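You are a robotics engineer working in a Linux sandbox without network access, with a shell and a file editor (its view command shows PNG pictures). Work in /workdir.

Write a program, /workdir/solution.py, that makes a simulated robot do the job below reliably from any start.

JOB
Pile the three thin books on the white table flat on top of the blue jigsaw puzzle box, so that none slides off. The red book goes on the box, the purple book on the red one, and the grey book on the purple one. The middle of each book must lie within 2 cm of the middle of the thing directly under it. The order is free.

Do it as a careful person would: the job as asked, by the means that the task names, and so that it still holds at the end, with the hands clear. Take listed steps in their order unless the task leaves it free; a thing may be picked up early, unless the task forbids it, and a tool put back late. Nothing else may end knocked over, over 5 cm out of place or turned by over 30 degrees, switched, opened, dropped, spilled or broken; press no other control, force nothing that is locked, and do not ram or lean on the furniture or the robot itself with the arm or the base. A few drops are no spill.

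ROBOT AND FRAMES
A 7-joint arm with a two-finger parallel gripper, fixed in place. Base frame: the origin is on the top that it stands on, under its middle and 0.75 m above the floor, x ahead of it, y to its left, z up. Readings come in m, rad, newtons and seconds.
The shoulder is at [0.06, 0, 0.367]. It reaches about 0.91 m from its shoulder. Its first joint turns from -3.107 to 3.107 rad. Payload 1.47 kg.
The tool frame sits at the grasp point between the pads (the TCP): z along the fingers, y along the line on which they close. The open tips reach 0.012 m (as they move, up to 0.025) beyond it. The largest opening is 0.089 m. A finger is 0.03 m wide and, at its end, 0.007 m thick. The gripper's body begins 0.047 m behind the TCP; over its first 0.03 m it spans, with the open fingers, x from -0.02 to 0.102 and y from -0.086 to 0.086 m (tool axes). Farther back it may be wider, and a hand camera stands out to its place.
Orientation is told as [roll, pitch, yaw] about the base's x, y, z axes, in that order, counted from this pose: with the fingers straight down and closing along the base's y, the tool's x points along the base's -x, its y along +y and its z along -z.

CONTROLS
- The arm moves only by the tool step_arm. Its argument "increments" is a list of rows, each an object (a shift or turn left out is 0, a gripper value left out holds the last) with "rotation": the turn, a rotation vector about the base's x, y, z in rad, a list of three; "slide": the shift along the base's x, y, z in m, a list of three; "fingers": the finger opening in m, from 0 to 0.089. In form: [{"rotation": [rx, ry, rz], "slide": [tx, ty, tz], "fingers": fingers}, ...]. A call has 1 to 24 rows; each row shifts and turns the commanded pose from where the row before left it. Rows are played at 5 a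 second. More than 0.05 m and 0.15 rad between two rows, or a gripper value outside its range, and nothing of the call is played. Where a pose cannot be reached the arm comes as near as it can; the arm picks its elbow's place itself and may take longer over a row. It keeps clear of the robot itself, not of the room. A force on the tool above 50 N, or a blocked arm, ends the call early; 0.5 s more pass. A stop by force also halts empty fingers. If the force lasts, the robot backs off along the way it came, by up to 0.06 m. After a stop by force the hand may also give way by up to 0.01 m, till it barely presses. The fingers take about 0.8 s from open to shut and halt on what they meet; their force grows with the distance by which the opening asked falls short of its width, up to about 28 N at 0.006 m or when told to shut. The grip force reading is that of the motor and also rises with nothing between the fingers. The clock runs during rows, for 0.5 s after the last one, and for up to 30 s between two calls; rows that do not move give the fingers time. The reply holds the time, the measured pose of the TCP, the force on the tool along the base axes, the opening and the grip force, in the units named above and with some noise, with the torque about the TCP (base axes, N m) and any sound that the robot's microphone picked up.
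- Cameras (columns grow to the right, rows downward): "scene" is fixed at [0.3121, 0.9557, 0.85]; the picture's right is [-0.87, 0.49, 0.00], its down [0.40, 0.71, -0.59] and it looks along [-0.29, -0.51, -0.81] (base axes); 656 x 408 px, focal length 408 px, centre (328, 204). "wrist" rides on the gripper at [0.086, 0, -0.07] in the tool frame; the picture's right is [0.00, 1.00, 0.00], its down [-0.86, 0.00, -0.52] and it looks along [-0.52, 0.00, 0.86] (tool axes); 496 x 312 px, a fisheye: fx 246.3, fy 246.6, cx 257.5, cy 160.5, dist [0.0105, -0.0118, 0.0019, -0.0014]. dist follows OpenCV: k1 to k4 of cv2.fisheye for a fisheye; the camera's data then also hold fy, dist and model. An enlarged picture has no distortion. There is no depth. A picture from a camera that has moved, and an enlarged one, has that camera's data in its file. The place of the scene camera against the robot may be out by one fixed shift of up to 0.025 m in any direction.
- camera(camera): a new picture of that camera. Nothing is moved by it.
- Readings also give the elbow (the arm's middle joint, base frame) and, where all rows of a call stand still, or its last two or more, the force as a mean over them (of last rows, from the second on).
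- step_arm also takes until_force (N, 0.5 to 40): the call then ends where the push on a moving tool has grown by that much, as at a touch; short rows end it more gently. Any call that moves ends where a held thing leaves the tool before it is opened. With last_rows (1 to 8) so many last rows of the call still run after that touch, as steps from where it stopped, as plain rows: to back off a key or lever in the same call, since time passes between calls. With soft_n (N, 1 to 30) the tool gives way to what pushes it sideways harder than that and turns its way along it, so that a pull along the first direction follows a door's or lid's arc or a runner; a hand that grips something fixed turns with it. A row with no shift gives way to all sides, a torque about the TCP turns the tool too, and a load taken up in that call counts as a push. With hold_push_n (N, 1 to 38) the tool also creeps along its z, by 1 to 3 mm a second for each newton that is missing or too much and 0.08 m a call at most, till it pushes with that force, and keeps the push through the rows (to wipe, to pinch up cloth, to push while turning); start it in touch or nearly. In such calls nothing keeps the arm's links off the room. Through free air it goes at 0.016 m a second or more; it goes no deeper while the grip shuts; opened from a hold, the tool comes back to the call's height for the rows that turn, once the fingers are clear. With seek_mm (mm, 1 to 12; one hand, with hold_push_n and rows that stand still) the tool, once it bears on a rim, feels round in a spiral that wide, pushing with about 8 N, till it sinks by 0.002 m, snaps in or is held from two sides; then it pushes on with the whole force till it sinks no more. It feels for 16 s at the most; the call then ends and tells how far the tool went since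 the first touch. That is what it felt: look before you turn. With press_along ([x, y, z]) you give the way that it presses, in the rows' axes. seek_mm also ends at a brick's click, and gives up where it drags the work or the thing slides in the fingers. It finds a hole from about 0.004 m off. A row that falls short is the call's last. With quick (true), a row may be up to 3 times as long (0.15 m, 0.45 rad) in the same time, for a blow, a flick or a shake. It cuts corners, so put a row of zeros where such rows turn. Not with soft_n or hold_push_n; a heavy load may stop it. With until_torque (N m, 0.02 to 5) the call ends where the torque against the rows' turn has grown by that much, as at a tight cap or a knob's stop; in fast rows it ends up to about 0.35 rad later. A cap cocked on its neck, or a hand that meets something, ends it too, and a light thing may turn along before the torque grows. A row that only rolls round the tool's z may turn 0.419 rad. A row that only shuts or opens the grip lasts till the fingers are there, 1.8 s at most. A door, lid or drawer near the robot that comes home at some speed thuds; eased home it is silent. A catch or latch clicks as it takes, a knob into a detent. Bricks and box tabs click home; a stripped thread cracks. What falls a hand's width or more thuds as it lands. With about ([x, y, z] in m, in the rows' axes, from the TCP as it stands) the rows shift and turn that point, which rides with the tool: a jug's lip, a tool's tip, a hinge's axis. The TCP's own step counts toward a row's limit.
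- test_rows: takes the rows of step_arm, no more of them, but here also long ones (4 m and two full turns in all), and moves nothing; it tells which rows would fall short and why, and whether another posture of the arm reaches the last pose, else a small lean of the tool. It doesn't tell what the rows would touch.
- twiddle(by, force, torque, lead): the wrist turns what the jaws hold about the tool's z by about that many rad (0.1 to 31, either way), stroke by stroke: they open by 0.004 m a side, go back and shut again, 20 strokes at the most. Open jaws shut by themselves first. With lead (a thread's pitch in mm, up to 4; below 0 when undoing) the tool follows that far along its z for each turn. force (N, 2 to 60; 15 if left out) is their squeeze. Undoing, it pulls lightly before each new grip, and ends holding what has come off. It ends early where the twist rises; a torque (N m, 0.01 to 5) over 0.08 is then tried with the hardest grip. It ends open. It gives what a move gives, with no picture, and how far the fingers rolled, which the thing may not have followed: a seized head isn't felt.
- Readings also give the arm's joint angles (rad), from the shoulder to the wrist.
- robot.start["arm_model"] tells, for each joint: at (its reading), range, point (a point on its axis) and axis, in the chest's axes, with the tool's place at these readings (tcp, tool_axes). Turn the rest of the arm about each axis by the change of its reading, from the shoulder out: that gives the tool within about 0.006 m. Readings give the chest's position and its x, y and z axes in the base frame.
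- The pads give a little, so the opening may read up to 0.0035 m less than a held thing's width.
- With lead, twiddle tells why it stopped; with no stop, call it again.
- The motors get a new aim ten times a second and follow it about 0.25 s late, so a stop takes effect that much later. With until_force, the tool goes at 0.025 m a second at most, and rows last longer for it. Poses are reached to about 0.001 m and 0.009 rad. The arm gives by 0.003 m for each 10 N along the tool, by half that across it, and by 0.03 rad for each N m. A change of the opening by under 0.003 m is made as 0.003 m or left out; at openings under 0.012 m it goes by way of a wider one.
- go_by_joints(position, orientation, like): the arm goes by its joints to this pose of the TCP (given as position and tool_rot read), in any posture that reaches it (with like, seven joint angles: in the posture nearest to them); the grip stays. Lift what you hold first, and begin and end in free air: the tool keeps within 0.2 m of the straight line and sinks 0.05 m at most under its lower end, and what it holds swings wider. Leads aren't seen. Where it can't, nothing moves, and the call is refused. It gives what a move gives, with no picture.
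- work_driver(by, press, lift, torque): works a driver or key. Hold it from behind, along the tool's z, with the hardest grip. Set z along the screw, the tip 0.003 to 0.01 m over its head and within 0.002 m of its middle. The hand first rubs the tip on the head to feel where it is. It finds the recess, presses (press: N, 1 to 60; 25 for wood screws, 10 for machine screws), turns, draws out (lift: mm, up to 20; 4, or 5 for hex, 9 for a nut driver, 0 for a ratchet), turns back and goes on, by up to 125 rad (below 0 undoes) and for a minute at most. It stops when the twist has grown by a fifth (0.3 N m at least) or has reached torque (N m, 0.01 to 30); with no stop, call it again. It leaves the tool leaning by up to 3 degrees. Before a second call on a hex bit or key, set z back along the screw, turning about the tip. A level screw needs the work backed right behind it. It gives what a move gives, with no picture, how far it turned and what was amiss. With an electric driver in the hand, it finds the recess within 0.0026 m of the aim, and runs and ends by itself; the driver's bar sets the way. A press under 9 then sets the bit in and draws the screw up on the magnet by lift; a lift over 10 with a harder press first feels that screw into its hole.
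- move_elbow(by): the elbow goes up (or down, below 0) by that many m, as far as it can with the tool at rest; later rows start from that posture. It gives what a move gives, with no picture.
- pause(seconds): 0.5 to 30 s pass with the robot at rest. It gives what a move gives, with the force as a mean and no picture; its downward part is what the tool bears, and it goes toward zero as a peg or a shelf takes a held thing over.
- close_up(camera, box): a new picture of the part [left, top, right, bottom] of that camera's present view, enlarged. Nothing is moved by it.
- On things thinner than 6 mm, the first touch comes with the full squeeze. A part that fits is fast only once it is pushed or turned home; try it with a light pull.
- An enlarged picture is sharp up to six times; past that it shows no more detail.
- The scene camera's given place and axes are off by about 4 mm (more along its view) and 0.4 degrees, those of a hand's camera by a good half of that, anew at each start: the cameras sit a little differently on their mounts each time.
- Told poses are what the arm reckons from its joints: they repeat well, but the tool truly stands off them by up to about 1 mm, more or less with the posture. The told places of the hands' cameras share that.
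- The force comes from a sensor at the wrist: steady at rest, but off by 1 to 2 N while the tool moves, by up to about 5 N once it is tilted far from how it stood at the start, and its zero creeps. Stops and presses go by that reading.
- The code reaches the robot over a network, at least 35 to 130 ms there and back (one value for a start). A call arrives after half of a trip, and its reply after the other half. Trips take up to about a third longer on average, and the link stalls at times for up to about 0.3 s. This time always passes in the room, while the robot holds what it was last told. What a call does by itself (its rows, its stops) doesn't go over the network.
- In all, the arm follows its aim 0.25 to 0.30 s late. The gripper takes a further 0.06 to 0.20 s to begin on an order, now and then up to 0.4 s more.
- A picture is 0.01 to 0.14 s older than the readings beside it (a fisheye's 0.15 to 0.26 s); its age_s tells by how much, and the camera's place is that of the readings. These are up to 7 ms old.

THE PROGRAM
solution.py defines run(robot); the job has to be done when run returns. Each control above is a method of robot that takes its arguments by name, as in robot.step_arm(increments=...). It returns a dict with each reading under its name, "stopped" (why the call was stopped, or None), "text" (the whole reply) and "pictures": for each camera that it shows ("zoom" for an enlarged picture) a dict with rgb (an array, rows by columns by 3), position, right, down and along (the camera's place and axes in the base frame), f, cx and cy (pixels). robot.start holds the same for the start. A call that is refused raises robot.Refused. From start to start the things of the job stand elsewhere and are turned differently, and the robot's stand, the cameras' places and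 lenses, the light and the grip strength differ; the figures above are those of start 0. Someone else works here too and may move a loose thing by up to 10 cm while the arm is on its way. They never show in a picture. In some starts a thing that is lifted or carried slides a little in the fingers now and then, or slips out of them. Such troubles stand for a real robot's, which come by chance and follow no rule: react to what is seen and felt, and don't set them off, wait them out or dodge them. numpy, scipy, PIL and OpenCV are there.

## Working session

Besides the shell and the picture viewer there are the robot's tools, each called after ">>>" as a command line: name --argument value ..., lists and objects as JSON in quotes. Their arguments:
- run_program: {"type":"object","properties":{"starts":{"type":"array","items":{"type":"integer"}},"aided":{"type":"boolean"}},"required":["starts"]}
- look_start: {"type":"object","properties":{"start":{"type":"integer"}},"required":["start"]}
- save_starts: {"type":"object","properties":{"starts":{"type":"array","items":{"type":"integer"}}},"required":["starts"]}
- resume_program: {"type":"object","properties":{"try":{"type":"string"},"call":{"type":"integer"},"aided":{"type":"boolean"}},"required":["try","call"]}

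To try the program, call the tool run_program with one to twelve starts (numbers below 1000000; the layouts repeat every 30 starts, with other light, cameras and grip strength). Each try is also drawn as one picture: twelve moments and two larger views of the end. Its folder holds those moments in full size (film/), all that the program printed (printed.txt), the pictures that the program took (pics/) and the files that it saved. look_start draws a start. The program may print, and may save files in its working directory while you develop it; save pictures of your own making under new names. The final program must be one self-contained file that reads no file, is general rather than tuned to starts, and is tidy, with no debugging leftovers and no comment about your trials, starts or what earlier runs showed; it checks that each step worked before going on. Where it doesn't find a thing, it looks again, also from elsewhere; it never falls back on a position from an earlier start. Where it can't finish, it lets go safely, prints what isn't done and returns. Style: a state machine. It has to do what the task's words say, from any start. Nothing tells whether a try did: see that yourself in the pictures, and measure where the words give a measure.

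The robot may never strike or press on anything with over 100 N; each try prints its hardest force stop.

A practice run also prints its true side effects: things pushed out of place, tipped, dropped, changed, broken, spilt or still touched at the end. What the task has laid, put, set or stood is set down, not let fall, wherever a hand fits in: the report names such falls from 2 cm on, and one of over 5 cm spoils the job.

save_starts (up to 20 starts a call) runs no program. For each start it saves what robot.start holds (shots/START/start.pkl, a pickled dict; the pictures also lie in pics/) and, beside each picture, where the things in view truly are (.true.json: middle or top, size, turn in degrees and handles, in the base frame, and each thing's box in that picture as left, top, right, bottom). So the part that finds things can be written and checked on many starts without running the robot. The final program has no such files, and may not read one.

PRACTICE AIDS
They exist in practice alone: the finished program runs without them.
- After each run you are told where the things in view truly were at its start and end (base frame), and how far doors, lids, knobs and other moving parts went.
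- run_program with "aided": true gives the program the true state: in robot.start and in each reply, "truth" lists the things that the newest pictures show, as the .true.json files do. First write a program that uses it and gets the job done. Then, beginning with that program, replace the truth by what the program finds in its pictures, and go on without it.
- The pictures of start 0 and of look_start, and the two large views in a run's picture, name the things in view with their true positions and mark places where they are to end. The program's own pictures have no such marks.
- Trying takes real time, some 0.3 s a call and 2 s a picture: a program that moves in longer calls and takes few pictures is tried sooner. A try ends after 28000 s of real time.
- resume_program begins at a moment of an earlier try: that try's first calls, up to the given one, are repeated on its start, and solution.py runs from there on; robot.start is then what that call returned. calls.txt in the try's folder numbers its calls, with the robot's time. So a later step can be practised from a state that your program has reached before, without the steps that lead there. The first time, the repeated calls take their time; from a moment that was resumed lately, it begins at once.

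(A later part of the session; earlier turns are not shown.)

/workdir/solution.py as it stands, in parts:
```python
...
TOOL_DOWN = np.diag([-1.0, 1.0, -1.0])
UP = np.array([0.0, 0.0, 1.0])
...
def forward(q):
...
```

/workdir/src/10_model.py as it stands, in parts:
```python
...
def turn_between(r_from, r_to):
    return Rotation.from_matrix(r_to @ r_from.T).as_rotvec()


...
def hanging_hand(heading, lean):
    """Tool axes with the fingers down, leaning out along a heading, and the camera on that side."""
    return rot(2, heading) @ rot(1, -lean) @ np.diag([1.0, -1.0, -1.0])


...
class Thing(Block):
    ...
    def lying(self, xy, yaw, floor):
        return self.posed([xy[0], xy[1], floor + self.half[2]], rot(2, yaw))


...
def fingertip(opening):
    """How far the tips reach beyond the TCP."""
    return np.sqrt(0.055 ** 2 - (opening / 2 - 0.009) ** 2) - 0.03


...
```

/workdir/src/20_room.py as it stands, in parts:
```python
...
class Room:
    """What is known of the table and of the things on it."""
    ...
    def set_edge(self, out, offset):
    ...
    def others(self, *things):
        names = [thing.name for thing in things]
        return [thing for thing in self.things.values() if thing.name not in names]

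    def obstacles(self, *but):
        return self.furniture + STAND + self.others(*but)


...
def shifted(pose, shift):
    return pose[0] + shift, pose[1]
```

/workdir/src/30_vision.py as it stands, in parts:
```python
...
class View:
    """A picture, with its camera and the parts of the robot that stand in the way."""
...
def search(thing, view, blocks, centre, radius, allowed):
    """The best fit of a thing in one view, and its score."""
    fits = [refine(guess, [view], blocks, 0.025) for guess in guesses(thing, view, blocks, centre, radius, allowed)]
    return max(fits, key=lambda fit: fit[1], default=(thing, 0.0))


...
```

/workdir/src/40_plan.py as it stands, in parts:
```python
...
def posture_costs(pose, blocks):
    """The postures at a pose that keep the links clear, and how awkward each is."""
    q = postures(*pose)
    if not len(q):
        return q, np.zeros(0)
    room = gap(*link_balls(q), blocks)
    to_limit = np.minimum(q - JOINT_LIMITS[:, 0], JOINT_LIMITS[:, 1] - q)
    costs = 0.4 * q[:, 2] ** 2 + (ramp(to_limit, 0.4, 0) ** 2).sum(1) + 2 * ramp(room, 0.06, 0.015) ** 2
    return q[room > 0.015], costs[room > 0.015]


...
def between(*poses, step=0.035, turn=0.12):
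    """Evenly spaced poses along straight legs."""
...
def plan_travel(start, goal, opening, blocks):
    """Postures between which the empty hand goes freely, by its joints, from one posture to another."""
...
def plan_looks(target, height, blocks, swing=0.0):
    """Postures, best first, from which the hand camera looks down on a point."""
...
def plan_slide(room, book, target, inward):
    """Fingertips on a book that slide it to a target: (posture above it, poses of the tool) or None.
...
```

```bash
cd /workdir; cat dev/e2.py; sed -n 60,100p dev/kin.py; cut -c1-330 runs/004_start30/printed.txt | head -40; cat dev/tab.py; python3 dev/tab.py | head -40
```

```text
def run(robot):
    h = H(robot)
    phi = np.radians(45); z = np.array([-np.cos(phi), np.sin(phi), 0]); hd = np.arctan2(z[1], z[0])
    R = level(hd, -1)
    h.truth(); c = h.T['mou']['centre']
    p = np.array([0.304 + 0.04*0.707, c[1]-0.02, 0.0115])
    rep = h.go(p - 0.07*z + UP*0.1, R)
    rep = h.move(p - 0.07*z, R, w=0.05)
    h.upd(robot.pause(seconds=1.0), 'pause')
    h.truth(); h.zoom(p-0.15*z, 100)
    h.move(p, R, until_force=6, step=0.005)
    h.zoom(p); h.truth()
    h.move(w=0.0)
    h.upd(robot.pause(seconds=1.0), 'pause')
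    h.move(p + UP*0.03, R, step=0.005)
    h.upd(robot.pause(seconds=2.0), 'pause')
    rep=h.zoom(p); h.truth(); robot.camera(camera='wrist')
    h.upd(robot.pause(seconds=10.0), 'pause')
    h.truth()
    h.move(p + UP*0.1, R, step=0.03)
    h.move(p + UP*0.1 + [-0.1,0,0], R, step=0.03)
    h.move(p + UP*0.1, R, step=0.03)
    h.upd(robot.pause(seconds=2.0), 'pause')
    h.truth()
    h.move(p + UP*0.03, R, step=0.03)
    h.move(p - UP*0.005, R, step=0.003, until_force=4)
    h.move(w=0.05)
    h.move(p - 0.07*z, R)
    h.upd(robot.pause(seconds=2.0), 'pause')
    h.truth()
                q1 = np.arctan2(s * r3[:, 1, 2], s * r3[:, 0, 2])
                q3 = np.arctan2(s * r3[:, 2, 1], -s * r3[:, 2, 0])
                out.append(np.stack([q1, s * np.arccos(r3[:, 2, 2]), q3, q4, q5, q6, q7], 1))
    q = np.concatenate(out)
    return q[((q > LIMITS[:, 0]) & (q < LIMITS[:, 1])).all(1)]


def level(heading, side, pitch=0.0):
    """Tool axes with the fingers along a heading, closing vertically; the camera is left for side 1."""
    return rot(2, heading) @ rot(1, pitch) @ np.array([[0, 0, 1.0], [side, 0, 0], [0, side, 0]])


def to_rpy(r):
    return Rotation.from_matrix(r @ TOOL_DOWN).as_euler("xyz")


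def from_rpy(a):
    return Rotation.from_euler("xyz", a).as_matrix() @ TOOL_DOWN
    [('mou', [0.26, 0.45, 0.012], 90, [0.0, 0.023]), ('f j', [-0.018, 0.686, 0.03], 0, [0.0, 0.06]), ('gar', [0.26, 0.2, 0.012], 90, [0.0, 0.023]), ('des', [0.26, 0.705, 0.011], 90, [0.0, 0.022])]
like [ 0.23  1.11  0.17  1.58  1.08  1.65 -1.1 ]
go t=2.4 p [0.3817, 0.3799, 0.1112] rot [-1.574, -0.003, -2.356] F [-0.1, 1.1, 1.6] M [-0.18, -0.15, 0.09] w 0.0888 0.1 q [0.22, 1.12, 0.18, 1.58, 1.07, 1.65, -1.1]   []
move t=3.8 p [0.3818, 0.3807, 0.0116] rot [-1.574, 0.0, -2.355] F [0.1, 1.1, 1.9] M [-0.2, -0.16, 0.1] w 0.0502 0.1 q [0.25, 1.42, 0.16, 1.31, 1.04, 1.64, -1.13]   []
pause t=5.3 p [0.3816, 0.3807, 0.0111] rot [-1.574, -0.002, -2.356] F [-0.2, 1.1, 1.6] M [-0.17, -0.15, 0.08] w 0.0502 0.2 q [0.26, 1.42, 0.16, 1.31, 1.04, 1.64, -1.13]   []
    [('mou', [0.26, 0.45, 0.012], 90, [0.0, 0.023]), ('f j', [-0.018, 0.686, 0.03], 0, [0.0, 0.06]), ('gar', [0.26, 0.2, 0.012], 90, [0.0, 0.023]), ('des', [0.26, 0.705, 0.011], 90, [0.0, 0.022])]
move t=8.9 p [0.3366, 0.4273, 0.0108] rot [-1.566, 0.002, -2.358] F [4.8, -2.0, 1.4] M [-0.26, -0.3, 0.12] w 0.0505 1.3 q [0.32, 1.38, 0.22, 1.43, 1.1, 1.52, -1.18]   []
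    [('mou', [0.26, 0.45, 0.012], 90, [0.0, 0.023]), ('f j', [-0.018, 0.686, 0.03], 0, [0.0, 0.06]), ('gar', [0.26, 0.2, 0.012], 90, [0.0, 0.023]), ('des', [0.26, 0.705, 0.011], 90, [0.0, 0.022])]
move t=10.4 p [0.3384, 0.4278, 0.0118] rot [-1.562, 0.002, -2.36] F [6.7, -0.9, 1.9] M [-0.22, -0.2, 0.07] w 0.0228 24.7 q [0.32, 1.38, 0.22, 1.43, 1.1, 1.51, -1.17]   []
pause t=12.0 p [0.3384, 0.4278, 0.0117] rot [-1.562, 0.002, -2.36] F [6.7, -0.5, 2.0] M [-0.23, -0.21, 0.09] w 0.0228 24.5 q [0.32, 1.38, 0.22, 1.43, 1.1, 1.51, -1.17]   []
move t=13.8 p [0.3323, 0.4294, 0.0414] rot [-1.569, 0.005, -2.356] F [-0.1, 0.9, -3.5] M [-0.23, -0.48, 0.07] w 0.0231 25.1 q [0.33, 1.28, 0.22, 1.53, 1.13, 1.52, -1.18]   []
pause t=16.3 p [0.3325, 0.4293, 0.0412] rot [-1.571, -0.004, -2.356] F [-0.3, 1.0, -3.0] M [-0.28, -0.51, 0.06] w 0.0231 24.6 q [0.33, 1.28, 0.22, 1.52, 1.13, 1.52, -1.17]   []
    [('mou', [0.254, 0.452, 0.041], 89, [0.027, 0.054]), ('f j', [-0.018, 0.686, 0.03], 0, [0.0, 0.06]), ('gar', [0.26, 0.2, 0.012], 90, [0.0, 0.023]), ('des', [0.26, 0.705, 0.011], 90, [0.0, 0.022])]
pause t=27.1 p [0.3325, 0.4293, 0.0412] rot [-1.571, -0.004, -2.356] F [-0.2, 1.0, -3.0] M [-0.29, -0.52, 0.07] w 0.0231 24.9 q [0.33, 1.28, 0.22, 1.52, 1.13, 1.52, -1.17]   []
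    [('mou', [0.254, 0.452, 0.041], 89, [0.027, 0.054]), ('f j', [-0.018, 0.686, 0.03], 0, [0.0, 0.06]), ('gar', [0.26, 0.2, 0.012], 90, [0.0, 0.023]), ('des', [0.26, 0.705, 0.011], 90, [0.0, 0.022])]
move t=28.5 p [0.333, 0.4299, 0.1111] rot [-1.571, -0.006, -2.356] F [-0.1, 1.0, -2.9] M [-0.3, -0.53, 0.07] w 0.0231 25.0 q [0.3, 1.08, 0.25, 1.69, 1.14, 1.52, -1.13]   []
move t=29.9 p [0.2334, 0.4297, 0.111] rot [-1.569, -0.004, -2.356] F [0.1, 0.9, -2.8] M [-0.3, -0.54, 0.09] w 0.0231 24.9 q [0.35, 0.95, 0.29, 2.01, 1.26, 1.4, -1.31]   []
move t=31.3 p [0.3324, 0.4294, 0.1107] rot [-1.571, -0.006, -2.354] F [-0.5, 0.8, -3.2] M [-0.29, -0.52, 0.01] w 0.0231 24.7 q [0.3, 1.08, 0.25, 1.69, 1.15, 1.52, -1.13]   []
pause t=33.9 p [0.3326, 0.4295, 0.1109] rot [-1.571, -0.004, -2.356] F [-0.5, 0.7, -2.9] M [-0.3, -0.54, 0.0] w 0.0231 24.9 q [0.3, 1.08, 0.25, 1.69, 1.15, 1.52, -1.13]   []
    [('mou', [0.254, 0.452, 0.11], 89, [0.097, 0.124]), ('f j', [-0.018, 0.686, 0.03], 0, [0.0, 0.06]), ('gar', [0.26, 0.2, 0.012], 90, [0.0, 0.023]), ('des', [0.26, 0.705, 0.011], 90, [0.0, 0.022])]
move t=35.1 p [0.3334, 0.4298, 0.0419] rot [-1.571, -0.002, -2.356] F [0.3, 1.4, -2.8] M [-0.3, -0.53, 0.13] w 0.0231 24.4 q [0.33, 1.28, 0.22, 1.52, 1.13, 1.52, -1.17]   []
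move t=37.7 p [0.3324, 0.4295, 0.0189] rot [-1.571, -0.006, -2.356] F [-0.1, 0.8, -2.3] M [-0.26, -0.49, 0.06] w 0.0231 25.1 q [0.34, 1.35, 0.21, 1.46, 1.12, 1.52, -1.18] STOP stopped in row 10: the force on the tool changed by as much as was asked; the commanded pose now lies on the row's line, as far along as the tool got []
move t=38.9 p [0.3312, 0.4327, 0.0228] rot [-1.581, -0.002, -2.354] F [-2.1, 2.4, 6.4] M [-0.17, -0.04, -0.03] w 0.0495 0.0 q [0.34, 1.35, 0.22, 1.46, 1.12, 1.52, -1.18]   []
move t=40.1 p [0.3814, 0.3806, 0.0117] rot [-1.572, 0.002, -2.354] F [-0.3, 1.0, 1.9] M [-0.2, -0.18, 0.06] w 0.0495 0.0 q [0.25, 1.42, 0.17, 1.31, 1.04, 1.64, -1.13]   []
pause t=42.6 p [0.3821, 0.3805, 0.0114] rot [-1.572, 0.002, -2.354] F [0.2, 0.6, 1.9] M [-0.22, -0.18, 0.07] w 0.0495 0.0 q [0.25, 1.42, 0.17, 1.31, 1.04, 1.64, -1.13]   []
    [('mou', [0.263, 0.446, 0.012], 90, [0.0, 0.023]), ('f j', [-0.018, 0.686, 0.03], 0, [0.0, 0.06]), ('gar', [0.26, 0.2, 0.012], 90, [0.0, 0.023]), ('des', [0.26, 0.705, 0.011], 90, [0.0, 0.022])]
import pickle,json,numpy as np
for s in range(40):
    d=pickle.load(open(f'shots/{s}/start.pkl','rb'))
    th={}
    for c in ('scene','wrist'):
        for t in json.load(open(f'shots/{s}/pics/000_{c}.true.json'))['things']: th[t['name']]=t
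    p=d['pictures']['scene']
    print(s,'tcp',d['position'],d['tool_rot'],'cam',p['position'],p['along'],p['f'],p['rgb'].shape, 'sh',d['arm_model']['point'][0],d['chest position'])
    for n,t in sorted(th.items()): print('    ',n,t['centre'],t['size'],t['yaw'],t['tilt'],t['foot_top_z'])
0 tcp [0.3097, 0.2327, 0.2506] [-0.002, 0.002, -0.002] cam [0.3121 0.9557 0.85  ] [-0.2865 -0.5102 -0.8109] 408.5 (408, 656, 3) sh [0.06, 0.0, 0.0] [0.0, 0.0, 0.3671]
     book desert cooking [0.26, 0.705, 0.011] [0.022, 0.146, 0.19] -180.0 90 [0.0, 0.022]
     book garden stories [0.26, 0.2, 0.012] [0.023, 0.136, 0.2] 180.0 90 [0.0, 0.023]
     book mountain roads [0.26, 0.45, 0.012] [0.023, 0.148, 0.2] 180.0 90 [0.0, 0.023]
     box of jigsaw puzzle [-0.018, 0.686, 0.03] [0.27, 0.19, 0.06] -172.0 0 [0.0, 0.06]
1 tcp [0.4808, 0.2046, 0.2092] [0.002, -0.002, -0.002] cam [0.7698 0.8536 0.6347] [-0.6558 -0.4857 -0.5779] 538.6 (408, 656, 3) sh [0.06, 0.0, 0.0] [0.0002, 0.0, 0.367]
     book desert cooking [0.26, 0.755, 0.011] [0.022, 0.146, 0.19] 180.0 90 [0.0, 0.022]
     book garden stories [0.26, 0.25, 0.012] [0.023, 0.136, 0.2] 180.0 90 [0.0, 0.023]
     book mountain roads [0.26, 0.5, 0.012] [0.023, 0.148, 0.2] 180.0 90 [0.0, 0.023]
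     box of jigsaw puzzle [0.011, 0.375, 0.03] [0.27, 0.19, 0.06] 2.0 0 [0.0, 0.06]
2 tcp [0.4611, 0.041, 0.3034] [0.0, 0.0, 0.0] cam [0.7745 0.7444 0.7611] [-0.4761 -0.4536 -0.7533] 373.2 (408, 656, 3) sh [0.06, 0.0, 0.0] [-0.0001, -0.0001, 0.367]
     book desert cooking [0.647, 0.421, 0.011] [0.022, 0.146, 0.19] 135.0 90 [0.0, 0.022]
     book garden stories [0.29, 0.064, 0.012] [0.023, 0.136, 0.2] 135.0 90 [0.0, 0.023]
     book mountain roads [0.467, 0.241, 0.012] [0.023, 0.148, 0.2] 135.0 90 [0.0, 0.023]
     box of jigsaw puzzle [0.228, 0.407, 0.03] [0.27, 0.19, 0.06] -3.0 0 [0.0, 0.06]
3 tcp [0.4536, -0.0906, 0.3084] [0.0, 0.0, 0.0] cam [1.0434 0.5301 0.6351] [-0.7136 -0.2808 -0.6418] 424.1 (408, 656, 3) sh [0.06, 0.0, 0.0] [0.0, -0.0001, 0.367]
     book desert cooking [0.682, 0.386, 0.011] [0.022, 0.146, 0.19] 135.0 90 [0.0, 0.022]
     book garden stories [0.325, 0.028, 0.012] [0.023, 0.136, 0.2] 135.0 90 [0.0, 0.023]
     book mountain roads [0.502, 0.205, 0.012] [0.023, 0.148, 0.2] 135.0 90 [0.0, 0.023]
     box of jigsaw puzzle [0.392, 0.445, 0.03] [0.27, 0.19, 0.06] -24.0 0 [0.0, 0.06]
4 tcp [0.3463, 0.1364, 0.2626] [0.0, 0.0, 0.0] cam [0.9877 0.8856 0.8999] [-0.4238 -0.6342 -0.6467] 560.5 (408, 656, 3) sh [0.06, 0.0, 0.0] [-0.0002, 0.0002, 0.3668]
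     book desert cooking [0.295, 0.16, 0.011] [0.022, 0.146, 0.19] -90.0 90 [0.0, 0.022]
     book garden stories [0.8, 0.16, 0.012] [0.023, 0.136, 0.2] -90.0 90 [0.0, 0.023]
     book mountain roads [0.55, 0.16, 0.012] [0.023, 0.148, 0.2] -90.0 90 [0.0, 0.023]
     box of jigsaw puzzle [0.553, -0.26, 0.03] [0.27, 0.19, 0.06] -124.0 0 [0.0, 0.06]
5 tcp [0.2103, 0.4688, 0.3045] [-0.002, 0.0, 0.002] cam [0.6848 0.8677 1.1926] [-0.4408 -0.324  -0.8371] 560.5 (408, 656, 3) sh [0.06, 0.0, 0.0] [-0.0, 0.0001, 0.367]
     book desert cooking [0.26, 0.705, 0.011] [0.022, 0.146, 0.19] 180.0 90 [0.0, 0.022]
     book garden stories [0.26, 0.2, 0.012] [0.023, 0.136, 0.2] 180.0 90 [0.0, 0.023]
     book mountain roads [0.26, 0.45, 0.012] [0.023, 0.148, 0.2] 180.0 90 [0.0, 0.023]
     box of jigsaw puzzle [0.032, 0.669, 0.03] [0.27, 0.19, 0.06] -78.0 0 [0.0, 0.06]
6 tcp [0.3746, 0.2776, 0.2225] [0.0, 0.0, 0.0] cam [0.8819 0.4754 0.8539] [-0.5499 -0.1119 -0.8277] 411.4 (408, 656, 3) sh [0.06, 0.0, 0.0] [0.0001, 0.0001, 0.3669]
     book desert cooking [0.682, 0.386, 0.011] [0.022, 0.146, 0.19] 135.0 90 [0.0, 0.022]
     book garden stories [0.325, 0.028, 0.012] [0.023, 0.136, 0.2] 135.0 90 [0.0, 0.023]
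     book mountain roads [0.502, 0.205, 0.012] [0.023, 0.148, 0.2] 135.0 90 [0.0, 0.023]
     box of jigsaw puzzle [0.387, 0.546, 0.03] [0.27, 0.19, 0.06] -114.0 0 [0.0, 0.06]
7 tcp [0.3052, 0.2598, 0.2889] [0.0, 0.0, 0.0] cam [1.0694 0.2823 0.6136] [-0.7963  0.0093 -0.6048] 515.9 (408, 656, 3) sh [0.06, 0.0, 0.0] [-0.0001, 0.0001, 0.367]
     book desert cooking [0.647, 0.421, 0.011] [0.022, 0.146, 0.19] 135.0 90 [0.0, 0.022]
     book garden stories [0.29, 0.064, 0.012] [0.023, 0.136, 0.2] 135.0 90 [0.0, 0.023]
     book mountain roads [0.467, 0.241, 0.012] [0.023, 0.148, 0.2] 135.0 90 [0.0, 0.023]
     box of jigsaw puzzle [0.232, 0.318, 0.03] [0.27, 0.19, 0.06] -117.0 0 [0.0, 0.06]Traceback (most recent call last):
  File "/workdir/dev/tab.py", line 9, in <module>
    for n,t in sorted(th.items()): print('    ',n,t['centre'],t['size'],t['yaw'],t['tilt'],t['foot_top_z'])
                                   ~~~~~^^^^^^^^^^^^^^^^^^^^^^^^^^^^^^^^^^^^^^^^^^^^^^^^^^^^^^^^^^^^^^^^^^^
BrokenPipeError: [Errno 32] Broken pipe
```

```bash
cd /workdir; cat > src/50_arm.py <<'EOF'
# ---------------------------------------------------------------- the robot's controls


class Setback(Exception):
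    """A step did not work out as planned."""


class Arm:
    """Moves the robot and keeps its newest readings."""

    def __init__(self, robot):
        self.robot, self.reading = robot, robot.start

    @property
    def pose(self):
        axes = Rotation.from_euler("xyz", self.reading["tool_rot"]).as_matrix() @ TOOL_DOWN
        return np.array(self.reading["position"]), axes

    @property
    def posture(self):
        return np.array(self.reading["joint angles"])

    @property
    def opening(self):
        return self.reading["gripper_width"]

    def call(self, control, **arguments):
        try:
            self.reading = getattr(self.robot, control)(**arguments)
        except self.robot.Refused as refusal:
            raise Setback(f"{control} was refused: {refusal}") from refusal
        return self.reading

    def force(self):
        return np.array(self.call("pause", seconds=0.5)["ft_force"])

    def view(self, camera, shift=0.0):
        return View(self.call("camera", camera=camera)["pictures"][camera], self.reading, shift)

    def follow(self, poses, opening=None, **guards):
        """Play one row for each step between poses; returns whether all of them ran."""
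        rows = [{"slide": (b[0] - a[0]).tolist(), "rotation": turn_between(a[1], b[1]).tolist()}
                for a, b in zip(poses, poses[1:])]
        if opening is not None:
            rows[0]["fingers"] = opening
        return not any(self.call("step_arm", increments=rows[i:i + 24], **guards)["stopped"]
                       for i in range(0, len(rows), 24))

    def move(self, *poses, step=0.025, opening=None, **guards):
        return self.follow(between(self.pose, *poses, step=step, turn=0.08), opening, **guards)

    def grip(self, opening):
        self.follow([self.pose] * 2, opening)

    def hop(self, posture):
        position, axes = forward(posture)["tool"]
        orientation = Rotation.from_matrix(axes @ TOOL_DOWN).as_euler("xyz")
        self.call("go_by_joints", position=position.tolist(), orientation=orientation.tolist(), like=posture.tolist())
        if self.reading["stopped"]:
            raise Setback(f"the arm was stopped: {self.reading['stopped']}")

    def travel(self, posture, blocks):
        """Take the empty hand to a posture."""
        route = plan_travel(self.posture, posture, max(self.opening, 0.02), blocks)
        if route is None:
            raise Setback("there is no free way for the arm")
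        for start, goal in zip([self.posture] + route, route):
            for stop in np.linspace(start, goal, 2 + int(np.abs(goal - start)[:6].max() / 1.0))[1:]:
                self.hop(stop)
EOF
cat > dev/log.py <<'EOF'

# ---- development logging
np.set_printoptions(precision=4, suppress=True, linewidth=200)
_call = Arm.call
TRUTH = {}
def _logged(self, control, **a):
    try:
        r = _call(self, control, **a)
    except Setback as e:
        print('    !', e); raise
    extra = {k: v for k, v in a.items() if k in ('until_force', 'hold_push_n', 'camera')}
    if 'increments' in a: extra['n'] = len(a['increments'])
    if 'like' in a: extra['dq'] = round(float(np.abs(np.array(a['like']) - r['joint angles']).max()), 2)
    print('    %5.1f %s %s p%s r%s F%s M%s w%.4f g%.0f q%s %s' % (r['clock'], control, extra, r['position'], r['tool_rot'], r['ft_force'], r['moment'], r['gripper_width'], r['grasp_force'], np.round(r['joint angles'], 2).tolist(), ('STOP ' + r['stopped'][:110]) if r['stopped'] else ''), *[f'{k}={r[k]}' for k in r if 'sound' in k and r[k]])
    if control == 'camera' and r.get('truth'):
        things = r['truth'] if isinstance(r['truth'], list) else r['truth']['things']
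        for t in things:
            if t['name'][:2] == 'bo': TRUTH[t['name'][5:8]] = t
        print('      truth', [(t['name'][5:8], t['centre'], t['tilt']) for t in things if t['name'][:2] == 'bo'])
    return r
Arm.call = _logged
EOF
cat > dev/e4.py <<'EOF'
def run(robot):
    arm = Arm(robot); room = Room()
    room.things = {BOX.name: BOX.lying((-0.018, 0.686), np.radians(-172), 0), BOOKS[0].name: BOOKS[0].lying((0.26, 0.45), np.pi/2, 0),
                   BOOKS[1].name: BOOKS[1].lying((0.26, 0.2), np.pi/2, 0), BOOKS[2].name: BOOKS[2].lying((0.26, 0.705), np.pi/2, 0)}
    room.set_edge(np.array([1., 0, 0]), 0.31)
    def look():
        book = room.things['red book']
        arm.travel(plan_looks(book.centre, 0.27, room.obstacles())[0], room.obstacles())
        arm.force()
        v = arm.view('wrist')
        book, sc = search(book, v, room.others(book), book.centre, 0.1, room.in_work_area)
        print('SEEN', book.centre, np.degrees(book.yaw), sc); room.things['red book'] = book
        return book
    def slide(xy, turn, force, turnstep=0.05):
        book = room.things['red book']
        target = book.lying(xy, book.yaw + np.radians(turn), 0)
        q, poses = plan_slide(room, book, target, np.zeros(3))
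        arm.travel(q, room.obstacles()); arm.grip(PRESS_OPENING)
        arm.move(shifted(poses[0], 0.012 * UP))
        arm.move(shifted(poses[0], -0.01 * UP), step=0.003, until_force=4)
        arm.follow([poses[0]] * 4 + poses, hold_push_n=force, press_along=[0, 0, -1])
        arm.move(shifted(arm.pose, 0.05 * UP))
        print('WANT', target.centre, np.degrees(target.yaw), 'rows', len(poses))
        room.things['red book'] = target
        look()
    look()
    slide((0.08, 0.42), 0, 12)
    slide((0.08, 0.42), 30, 12)
    slide((0.08, 0.42), -30, 20)
    slide((0.08, 0.42), 30, 30)
    slide((0.14, 0.42), -30, 12)
    slide((0.08, 0.42), 30, 20)
EOF
cat src/*.py dev/log.py dev/e4.py > solution.py
```

```text
(no output)
```

>>> run_program --starts '[0]' --aided true

```text
start 0: the program crashed; ended at 8 s after 5 calls; force stops 0; side effects: none; picture: runs/006_start0/film.png
truly, at the start (base frame, m): book mountain roads middle [0.26, 0.45, 0.012], turned 180.0 degrees; box of jigsaw puzzle middle [-0.018, 0.686, 0.03], turned -172.0 degrees; book garden stories middle [0.26, 0.2, 0.012], turned 180.0 degrees; book desert cooking middle [0.26, 0.705, 0.011], turned -180.0 degrees
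truly, at the end (base frame, m): book mountain roads middle [0.26, 0.45, 0.012], turned 180.0 degrees; box of jigsaw puzzle middle [-0.018, 0.686, 0.03], turned -172.0 degrees; book garden stories middle [0.26, 0.2, 0.012], turned 180.0 degrees; book desert cooking middle [0.26, 0.705, 0.011], turned -180.0 degrees
      2.5 go_by_joints {'dq': 0.09} p[0.4302, 0.3413, 0.298] r[0.508, -0.337, -0.751] F[-0.3, -0.4, 0.3] M[0.03, 0.0, 0.02] w0.0887 g0 q[0.77, -0.1, 0.0, 2.42, -0.8, 0.38, -1.02] 
      4.9 go_by_joints {'dq': 0.03} p[0.3689, 0.4602, 0.2816] r[0.732, 0.262, -0.932] F[0.5, -0.7, 0.4] M[0.04, 0.08, 0.08] w0.0887 g0 q[0.93, 0.13, -0.13, 2.24, -1.66, -0.09, 0.4] 
      7.2 go_by_joints {'dq': 0.03} p[0.2658, 0.3945, 0.185] r[0.003, 0.365, -1.463] F[0.1, -0.1, -0.1] M[0.02, 0.02, 0.01] w0.0887 g0 q[1.1, 0.36, -0.28, 2.06, -2.45, -0.58, 1.76] 
      8.3 pause {} p[0.266, 0.3948, 0.1851] r[0.005, 0.365, -1.463] F[-0.1, 0.0, 0.1] M[0.0, 0.0, -0.01] w0.0887 g0 q[1.1, 0.36, -0.28, 2.06, -2.45, -0.58, 1.76] 
Traceback (most recent call last):
  File "solution.py", line 946, in run
    look()
    ~~~~^^
  File "solution.py", line 930, in look
    v = arm.view('wrist')
  File "solution.py", line 868, in view
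    return View(self.call("camera", camera=camera)["pictures"][camera], self.reading, shift)
                ~~~~~~~~~^^^^^^^^^^^^^^^^^^^^^^^^^
  File "solution.py", line 913, in _logged
    print('    %5.1f %s %s p%s r%s F%s M%s w%.4f g%.0f q%s %s' % (r['clock'], control, extra, r['position'], r['tool_rot'], r['ft_force'], r['moment'], r['gripper_width'], r['grasp_force'], np.round(r['joint angles'], 2).tolist(), ('STOP ' + r['stopped'][:110]) if r['stopped'] else ''), *[f'{k}={r[k]}' for k in r if 'sound' in k and r[k]])
                                                                  ~^^^^^^^^^
KeyError: 'clock'
```

```bash
cd /workdir; python3 - <<'EOF'
import re
s=open('src/50_arm.py').read()
s=s.replace('''        return View(self.call("camera", camera=camera)["pictures"][camera], self.reading, shift)''','''        return View(self.robot.camera(camera=camera)["pictures"][camera], self.reading, shift)''')
open('src/50_arm.py','w').write(s)
s=open('dev/log.py').read()
i=s.index("    if control == 'camera'")
s=s[:i]+'''    return r
Arm.call = _logged
def _view(self, camera, shift=0.0):
    r = self.robot.camera(camera=camera)
    things = r.get('truth') or []
    things = things if isinstance(things, list) else things['things']
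    for t in things:
        if t['name'][:2] == 'bo': TRUTH[t['name'][5:8]] = t
    _view.n += 1
    print('      picture', _view.n, camera, [(t['name'][5:8], t['centre'], t['tilt']) for t in things if t['name'][:2] == 'bo'])
    return View(r['pictures'][camera], self.reading, shift)
_view.n = 0
Arm.view = _view
'''
open('dev/log.py','w').write(s)
s=open('src/40_plan.py').read()
s=s.replace('''costs = 0.4 * q[:, 2] ** 2 + (ramp''','''costs = 0.4 * q[:, 2] ** 2 + 0.1 * q[:, 4] ** 2 + (ramp''')
open('src/40_plan.py','w').write(s)
EOF
cat src/*.py dev/log.py dev/e4.py > solution.py
```

```text
(no output)
```

>>> run_program --starts '[0]' --aided true

```text
start 0: the program ran to its end; ended at 119 s after 67 calls; force stops 0; side effects: none; picture: runs/007_start0/film.png
truly, at the start (base frame, m): book mountain roads middle [0.26, 0.45, 0.012], turned 180.0 degrees; box of jigsaw puzzle middle [-0.018, 0.686, 0.03], turned -172.0 degrees; book garden stories middle [0.26, 0.2, 0.012], turned 180.0 degrees; book desert cooking middle [0.26, 0.705, 0.011], turned -180.0 degrees
truly, at the end (base frame, m): book mountain roads middle [0.094, 0.432, 0.012], turned 53.0 degrees; box of jigsaw puzzle middle [-0.018, 0.686, 0.03], turned -172.0 degrees; book garden stories middle [0.26, 0.2, 0.012], turned 180.0 degrees; book desert cooking middle [0.26, 0.705, 0.011], turned -180.0 degrees
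0.1, 0.0, 0.4] M[-0.03, 0.0, 0.01] w0.0704 g0 q[0.9, -0.0, 0.25, 2.54, 0.66, 0.6, -1.83] 
      picture 6 wrist [('mou', [0.114, 0.425, 0.012], 90), ('f j', [-0.018, 0.686, 0.03], 0), ('gar', [0.26, 0.2, 0.012], 90), ('des', [0.26, 0.705, 0.011], 90)]
SEEN [0.1142 0.4242 0.0115] 71.15775204115769 0.825061904513916
    102.0 go_by_joints {'dq': 0.03} p[0.1774, 0.4025, 0.1337] r[-0.019, 0.114, -1.355] F[-0.2, -0.1, 0.1] M[-0.01, -0.03, 0.01] w0.0704 g0 q[1.07, 0.18, 0.2, 2.52, 0.11, 0.37, -0.63] 
    104.2 go_by_joints {'dq': 0.01} p[0.1177, 0.4351, 0.0883] r[-0.002, 0.174, -1.923] F[0.2, -0.1, 0.2] M[-0.01, 0.04, 0.01] w0.0704 g0 q[1.29, 0.35, 0.09, 2.48, -0.42, 0.14, 0.58] 
    105.0 step_arm {'n': 1} p[0.1182, 0.4354, 0.0886] r[-0.002, 0.174, -1.923] F[0.2, -0.1, 0.4] M[0.0, 0.04, 0.0] w0.0704 g0 q[1.29, 0.35, 0.1, 2.48, -0.42, 0.14, 0.57] 
    106.1 step_arm {'n': 2} p[0.1183, 0.4347, 0.056] r[-0.002, 0.174, -1.923] F[0.4, 0.0, 0.7] M[-0.02, 0.08, 0.01] w0.0704 g0 q[1.37, 0.46, -0.0, 2.46, -0.48, 0.05, 0.63] 
    108.1 step_arm {'until_force': 4, 'n': 8} p[0.1181, 0.4344, 0.0431] r[0.0, 0.175, -1.914] F[0.0, -0.4, 1.1] M[0.01, 0.01, 0.0] w0.0704 g1 q[1.4, 0.51, -0.03, 2.44, -0.49, 0.02, 0.64] STOP stopped in row 7: the force on the tool changed by as much as was asked; the commanded pose now lies on the ro
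    111.7 step_arm {'hold_push_n': 20, 'n': 15} p[0.0821, 0.4356, 0.0421] r[0.025, 0.18, -1.405] F[4.3, -1.4, 18.7] M[-0.15, -0.5, -0.24] w0.0698 g7 q[1.3, 0.52, 0.09, 2.44, -0.69, 0.01, 0.33] 
    113.3 step_arm {'n': 2} p[0.078, 0.4311, 0.0821] r[0.002, 0.18, -1.393] F[0.1, 0.3, 0.0] M[-0.04, 0.02, 0.01] w0.0701 g0 q[1.06, 0.4, 0.35, 2.49, -0.59, 0.12, 0.2] 
WANT [0.08   0.42   0.0115] 101.15775204115768 rows 12
    115.4 go_by_joints {'dq': 0.05} p[0.1481, 0.4002, 0.1243] r[0.034, 0.065, -1.01] F[0.1, 0.7, 0.6] M[-0.11, 0.02, 0.0] w0.0701 g0 q[1.21, 0.18, 0.13, 2.53, -0.0, 0.35, -0.79] 
    117.5 go_by_joints {'dq': 0.15} p[0.1266, 0.3904, 0.1851] r[-0.004, 0.366, -0.574] F[0.2, 0.0, 0.1] M[0.0, 0.02, 0.0] w0.0701 g0 q[1.31, -0.02, -0.02, 2.56, 0.65, 0.6, -1.83] 
    118.6 pause {} p[0.1266, 0.3905, 0.1849] r[-0.003, 0.365, -0.576] F[0.0, -0.2, 0.1] M[0.02, -0.01, 0.0] w0.0701 g0 q[1.31, -0.02, -0.02, 2.56, 0.65, 0.6, -1.83] 
      picture 7 wrist [('mou', [0.094, 0.432, 0.012], 90), ('f j', [-0.018, 0.686, 0.03], 0), ('gar', [0.26, 0.2, 0.012], 90), ('des', [0.26, 0.705, 0.011], 90)]
SEEN [0.0938 0.4312 0.0115] 78.07486180836042 0.7949808078375705
```

```bash
cd /workdir; grep -E "SEEN|WANT|hold_push|picture|until" runs/007_start0/printed.txt | cut -c1-220
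```

```text
      picture 1 wrist [('mou', [0.26, 0.45, 0.012], 90), ('f j', [-0.018, 0.686, 0.03], 0), ('gar', [0.26, 0.2, 0.012], 90), ('des', [0.26, 0.705, 0.011], 90)]
SEEN [0.2606 0.4485 0.0115] 89.67379135176886 0.7468056398279527
     10.5 step_arm {'until_force': 4, 'n': 8} p[0.2628, 0.4596, 0.0431] r[0.0, 0.176, -1.82] F[-0.2, 0.1, 1.4] M[0.03, 0.06, -0.01] w0.0701 g0 q[1.0, 0.61, 0.12, 2.23, -0.22, 0.13, -0.02] STOP stopped in row 7: the force
     16.5 step_arm {'hold_push_n': 12, 'n': 24} p[0.1056, 0.438, 0.0433] r[0.0, 0.178, -1.819] F[-0.7, -0.8, 11.5] M[-0.11, 0.01, 0.0] w0.0691 g5 q[1.5, 0.51, -0.05, 2.46, -0.16, -0.0, 0.3] 
     17.7 step_arm {'hold_push_n': 12, 'n': 3} p[0.081, 0.4345, 0.0432] r[0.002, 0.18, -1.817] F[-0.4, -0.2, 12.3] M[-0.1, 0.14, 0.12] w0.0691 g3 q[1.6, 0.5, -0.08, 2.48, -0.14, -0.01, 0.35] 
WANT [0.08   0.42   0.0115] 89.67379135176886 rows 24
      picture 2 wrist [('mou', [0.104, 0.425, 0.012], 90), ('f j', [-0.018, 0.686, 0.03], 0), ('gar', [0.26, 0.2, 0.012], 90), ('des', [0.26, 0.705, 0.011], 90)]
SEEN [0.1034 0.4236 0.0115] 86.17512942250833 0.7523678737216386
     33.4 step_arm {'until_force': 4, 'n': 8} p[0.1065, 0.4343, 0.043] r[-0.002, 0.173, -1.908] F[0.3, -0.6, 1.4] M[-0.03, 0.02, -0.01] w0.0707 g0 q[1.4, 0.51, -0.02, 2.44, -0.57, 0.03, 0.73] STOP stopped in row 7: the f
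     37.7 step_arm {'hold_push_n': 12, 'n': 15} p[0.0777, 0.4328, 0.0423] r[-0.002, 0.17, -1.386] F[0.2, -0.9, 10.1] M[-0.14, -0.04, -0.03] w0.0716 g3 q[1.18, 0.53, 0.2, 2.43, -0.74, 0.05, 0.33] 
WANT [0.08   0.42   0.0115] 116.17512942250832 rows 12
      picture 3 wrist [('mou', [0.103, 0.429, 0.012], 90), ('f j', [-0.018, 0.686, 0.03], 0), ('gar', [0.26, 0.2, 0.012], 90), ('des', [0.26, 0.705, 0.011], 90)]
SEEN [0.1019 0.4274 0.0115] 86.65641397041821 0.7930072390522476
     51.6 step_arm {'until_force': 4, 'n': 8} p[0.1004, 0.4393, 0.043] r[0.0, 0.171, -1.384] F[0.2, -0.4, 1.6] M[-0.03, 0.04, 0.0] w0.0698 g0 q[1.17, 0.53, 0.19, 2.42, -0.55, 0.04, 0.12] STOP stopped in row 7: the force 
     55.9 step_arm {'hold_push_n': 20, 'n': 15} p[0.0838, 0.4335, 0.0368] r[0.002, 0.178, -1.908] F[0.1, -2.6, 16.3] M[-0.2, 0.06, 0.06] w0.0763 g9 q[1.59, 0.52, -0.11, 2.47, -0.32, -0.02, 0.59] 
WANT [0.08   0.42   0.0115] 56.65641397041823 rows 12
      picture 4 wrist [('mou', [0.082, 0.417, 0.012], 90), ('f j', [-0.018, 0.686, 0.03], 0), ('gar', [0.26, 0.2, 0.012], 90), ('des', [0.26, 0.705, 0.011], 90)]
SEEN [0.0816 0.4152 0.0115] 79.07753794983937 0.8198231052867354
     71.6 step_arm {'until_force': 4, 'n': 8} p[0.0846, 0.4259, 0.0429] r[0.0, 0.173, -1.878] F[-0.3, -0.2, 0.5] M[-0.02, 0.0, -0.01] w0.0704 g0 q[1.42, 0.5, -0.01, 2.45, -0.75, 0.03, 0.89] STOP stopped in row 7: the for
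     76.1 step_arm {'hold_push_n': 30, 'n': 15} p[0.0775, 0.4334, 0.0196] r[-0.002, 0.173, -1.361] F[-0.1, 0.8, 7.7] M[-0.13, 0.0, -0.03] w0.0725 g2 q[1.2, 0.62, 0.15, 2.37, -0.93, 0.01, 0.47] 
WANT [0.08   0.42   0.0115] 109.07753794983937 rows 12
      picture 5 wrist [('mou', [0.09, 0.413, 0.012], 90), ('f j', [-0.018, 0.686, 0.03], 0), ('gar', [0.26, 0.2, 0.012], 90), ('des', [0.26, 0.705, 0.011], 90)]
SEEN [0.0899 0.4115 0.0115] 80.68181977620569 0.8687253748558761
     89.4 step_arm {'until_force': 4, 'n': 8} p[0.0873, 0.423, 0.0431] r[0.002, 0.178, -1.438] F[0.3, -0.1, 1.1] M[-0.03, 0.09, 0.02] w0.0701 g0 q[1.33, 0.49, 0.09, 2.51, -0.36, -0.03, 0.06] STOP stopped in row 7: the fo
     93.9 step_arm {'hold_push_n': 12, 'n': 15} p[0.1433, 0.4315, 0.0423] r[0.0, 0.168, -1.963] F[-2.9, -3.9, 13.2] M[-0.24, 0.16, -0.06] w0.0713 g7 q[1.44, 0.51, -0.06, 2.46, -0.15, 0.01, 0.35] 
WANT [0.14   0.42   0.0115] 50.68181977620568 rows 12
      picture 6 wrist [('mou', [0.114, 0.425, 0.012], 90), ('f j', [-0.018, 0.686, 0.03], 0), ('gar', [0.26, 0.2, 0.012], 90), ('des', [0.26, 0.705, 0.011], 90)]
SEEN [0.1142 0.4242 0.0115] 71.15775204115769 0.825061904513916
    108.1 step_arm {'until_force': 4, 'n': 8} p[0.1181, 0.4344, 0.0431] r[0.0, 0.175, -1.914] F[0.0, -0.4, 1.1] M[0.01, 0.01, 0.0] w0.0704 g1 q[1.4, 0.51, -0.03, 2.44, -0.49, 0.02, 0.64] STOP stopped in row 7: the force 
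    111.7 step_arm {'hold_push_n': 20, 'n': 15} p[0.0821, 0.4356, 0.0421] r[0.025, 0.18, -1.405] F[4.3, -1.4, 18.7] M[-0.15, -0.5, -0.24] w0.0698 g7 q[1.3, 0.52, 0.09, 2.44, -0.69, 0.01, 0.33] 
WANT [0.08   0.42   0.0115] 101.15775204115768 rows 12
      picture 7 wrist [('mou', [0.094, 0.432, 0.012], 90), ('f j', [-0.018, 0.686, 0.03], 0), ('gar', [0.26, 0.2, 0.012], 90), ('des', [0.26, 0.705, 0.011], 90)]
SEEN [0.0938 0.4312 0.0115] 78.07486180836042 0.7949808078375705
```

View /workdir/runs/007_start0/film.png

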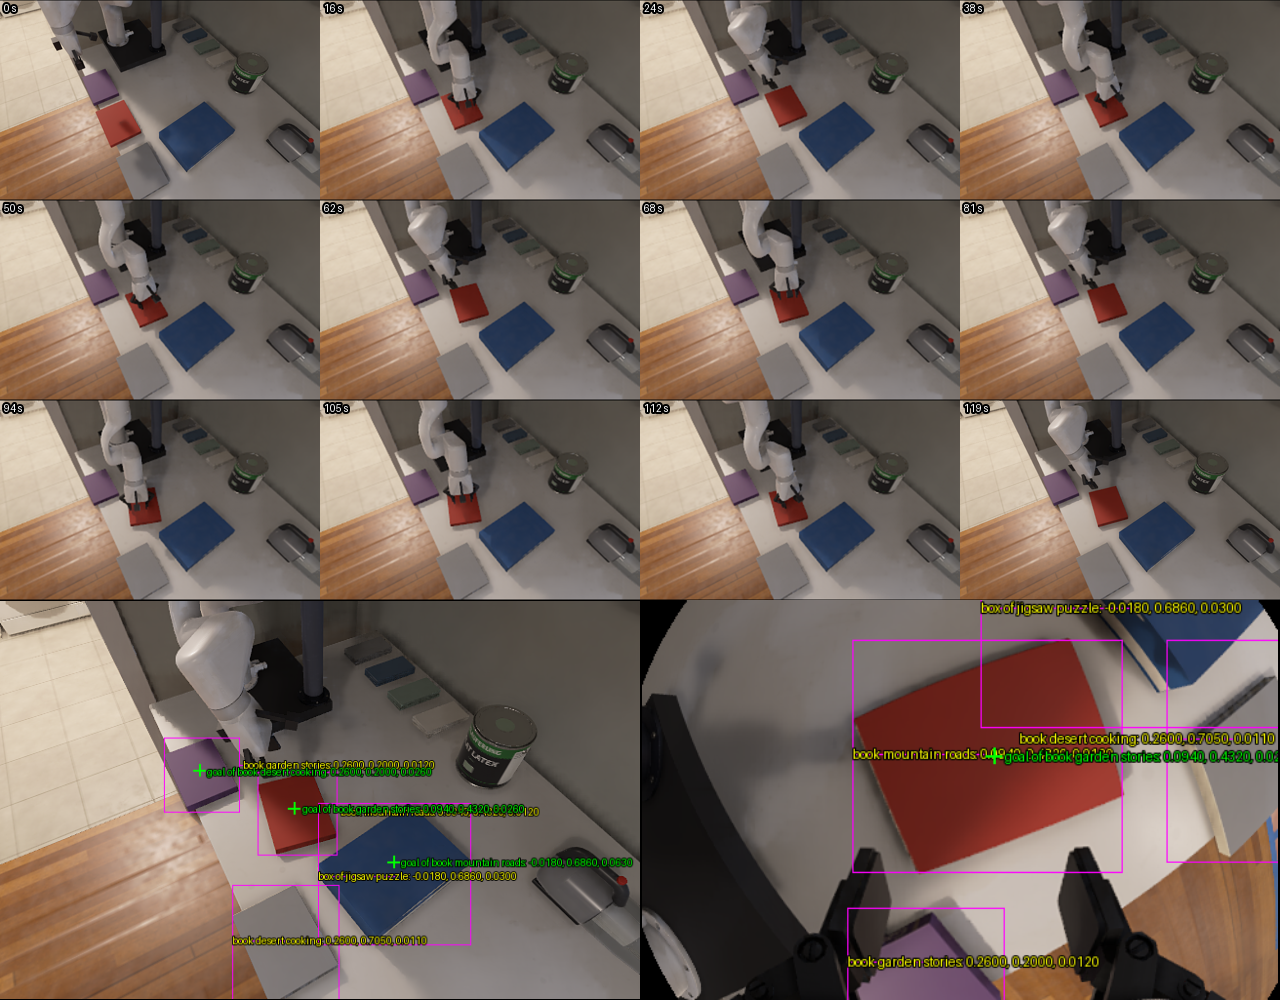

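```bash
cd /workdir; cat > dev/e5.py <<'EOF'
def run(robot):
    arm = Arm(robot); room = Room()
    room.things = {BOX.name: BOX.lying((-0.018, 0.686), np.radians(-172), 0), BOOKS[0].name: BOOKS[0].lying((0.26, 0.45), np.pi/2, 0),
                   BOOKS[1].name: BOOKS[1].lying((0.26, 0.2), np.pi/2, 0), BOOKS[2].name: BOOKS[2].lying((0.26, 0.705), np.pi/2, 0)}
    room.set_edge(np.array([1., 0, 0]), 0.31)
    def where():
        arm.view('scene'); return np.array(TRUTH['mou']['centre'])
    def drag(d, lean, w, force, step=0.008, first=False):
        c = where(); lean = np.radians(lean); d = np.array([*d, 0.])
        axes = hanging_hand(np.pi / 2, lean)
        p = np.array([c[0], c[1], 0.023]) - axes @ np.array([-0.015 if lean else 0.0, 0, fingertip(w)])
        pose = (p, axes)
        if first:
            q, costs = posture_costs(shifted(pose, 0.04 * UP), room.obstacles())
            arm.travel(q[costs.argmin()], room.obstacles())
        arm.move(shifted(pose, 0.04 * UP), opening=w)
        arm.move(shifted(pose, 0.012 * UP))
        arm.move(shifted(pose, -0.01 * UP), step=0.003, until_force=4)
        p0 = arm.pose[0]
        arm.follow([pose] * 4 + between(pose, shifted(pose, d), step=step), hold_push_n=force, press_along=[0, 0, -1])
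        p1 = arm.pose[0]; F = arm.reading['ft_force']
        arm.move(shifted(arm.pose, 0.04 * UP))
        c1 = where()
        print('RESULT lean %2.0f w %.3f F %d step %.3f d' % (np.degrees(lean), w, force, step), d[:2], 'tcp', (p1 - p0) * 1000, 'book', (c1 - c)[:2] * 1000, 'touch z err %.1f' % ((p0[2] - p[2]) * 1000), F)
    drag((-0.13, -0.02), 35, 0.05, 12, first=True)
    for lean in (35, 22, 10, 0, 48):
        for w in (0.07, 0.0):
            c = where()
            drag((0.04 - c[0], 0), lean, w, 12)
            c = where()
            drag((0, 0.36 - c[1]), lean, w, 12)
            c = where()
            drag((0.12 - c[0], 0), lean, w, 12)
            c = where()
            drag((0, 0.43 - c[1]), lean, w, 12)
EOF
cat src/*.py dev/log.py dev/e5.py > solution.py
```

```text
(no output)
```

>>> run_program --starts '[0]' --aided true

```text
start 0: the program ran to its end; ended at 382 s after 329 calls; force stops 0; side effects: none; picture: runs/008_start0/film.png
truly, at the start (base frame, m): book mountain roads middle [0.26, 0.45, 0.012], turned 180.0 degrees; box of jigsaw puzzle middle [-0.018, 0.686, 0.03], turned -172.0 degrees; book garden stories middle [0.26, 0.2, 0.012], turned 180.0 degrees; book desert cooking middle [0.26, 0.705, 0.011], turned -180.0 degrees
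truly, at the end (base frame, m): book mountain roads middle [0.119, 0.429, 0.012], turned 97.0 degrees; box of jigsaw puzzle middle [-0.018, 0.686, 0.03], turned -172.0 degrees; book garden stories middle [0.26, 0.2, 0.012], turned 180.0 degrees; book desert cooking middle [0.26, 0.705, 0.011], turned -180.0 degrees
.1, 0.07, 0.06] w0.0000 g22 q[1.57, 1.04, 0.08, 2.79, 0.08, -1.53, -0.03] STOP stopped in row 7: the force on the tool changed by as much as was asked; the commanded pose now lies on the ro
    372.0 step_arm {'hold_push_n': 12, 'n': 14} p[0.1184, 0.3583, 0.0495] r[-0.002, 0.851, -1.571] F[-1.9, 0.1, 11.4] M[0.12, 0.16, 0.09] w0.0000 g22 q[1.4, 1.03, -0.13, 2.76, -0.26, -1.51, -0.06] 
    373.0 step_arm {'n': 2} p[0.1196, 0.3562, 0.0848] r[0.004, 0.84, -1.567] F[1.0, -0.7, 0.7] M[-0.03, 0.12, 0.12] w0.0000 g23 q[1.4, 0.86, -0.16, 2.87, -0.28, -1.43, -0.06] 
      picture 119 scene [('mou', [0.118, 0.366, 0.012], 90), ('f j', [-0.018, 0.686, 0.03], 0), ('gar', [0.26, 0.2, 0.012], 90), ('des', [0.26, 0.705, 0.011], 90)]
RESULT lean 48 w 0.000 F 12 step 0.008 d [0.077 0.   ] tcp [75.1  2.7  0.1] book [75.  2.] touch z err -1.0 [-1.9, 0.1, 11.4]
      picture 120 scene [('mou', [0.118, 0.366, 0.012], 90), ('f j', [-0.018, 0.686, 0.03], 0), ('gar', [0.26, 0.2, 0.012], 90), ('des', [0.26, 0.705, 0.011], 90)]
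      picture 121 scene [('mou', [0.118, 0.366, 0.012], 90), ('f j', [-0.018, 0.686, 0.03], 0), ('gar', [0.26, 0.2, 0.012], 90), ('des', [0.26, 0.705, 0.011], 90)]
    374.2 step_arm {'n': 1} p[0.1188, 0.3583, 0.0903] r[-0.003, 0.832, -1.58] F[0.7, -0.6, 0.3] M[0.01, 0.1, 0.08] w0.0000 g23 q[1.41, 0.81, -0.15, 2.88, -0.27, -1.39, -0.04] 
    375.3 step_arm {'n': 2} p[0.118, 0.3585, 0.0627] r[0.004, 0.841, -1.565] F[0.7, -0.4, 0.9] M[-0.09, 0.1, 0.09] w0.0000 g23 q[1.39, 0.96, -0.13, 2.81, -0.26, -1.47, -0.06] 
    377.3 step_arm {'until_force': 4, 'n': 8} p[0.1176, 0.358, 0.0496] r[0.004, 0.84, -1.567] F[0.8, -0.4, 1.4] M[-0.06, 0.13, 0.12] w0.0000 g22 q[1.4, 1.02, -0.13, 2.77, -0.25, -1.49, -0.06] STOP stopped in row 7: the force on the tool changed by as much as was asked; the commanded pose now lies on the ro
    380.4 step_arm {'hold_push_n': 12, 'n': 12} p[0.1182, 0.4206, 0.0495] r[0.0, 0.84, -1.571] F[0.8, -4.9, 10.7] M[-0.03, 0.05, 0.03] w0.0000 g22 q[1.41, 0.93, -0.09, 2.64, -0.22, -1.27, -0.03] 
    381.4 step_arm {'n': 2} p[0.1177, 0.4215, 0.0849] r[0.0, 0.84, -1.571] F[0.6, 0.0, 0.3] M[-0.05, 0.07, 0.09] w0.0000 g22 q[1.4, 0.77, -0.09, 2.73, -0.23, -1.2, -0.02] 
      picture 122 scene [('mou', [0.119, 0.429, 0.012], 90), ('f j', [-0.018, 0.686, 0.03], 0), ('gar', [0.26, 0.2, 0.012], 90), ('des', [0.26, 0.705, 0.011], 90)]
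RESULT lean 48 w 0.000 F 12 step 0.008 d [0.    0.064] tcp [ 0.6 62.6 -0.1] book [ 1. 63.] touch z err -0.8 [0.8, -4.9, 10.7]
```

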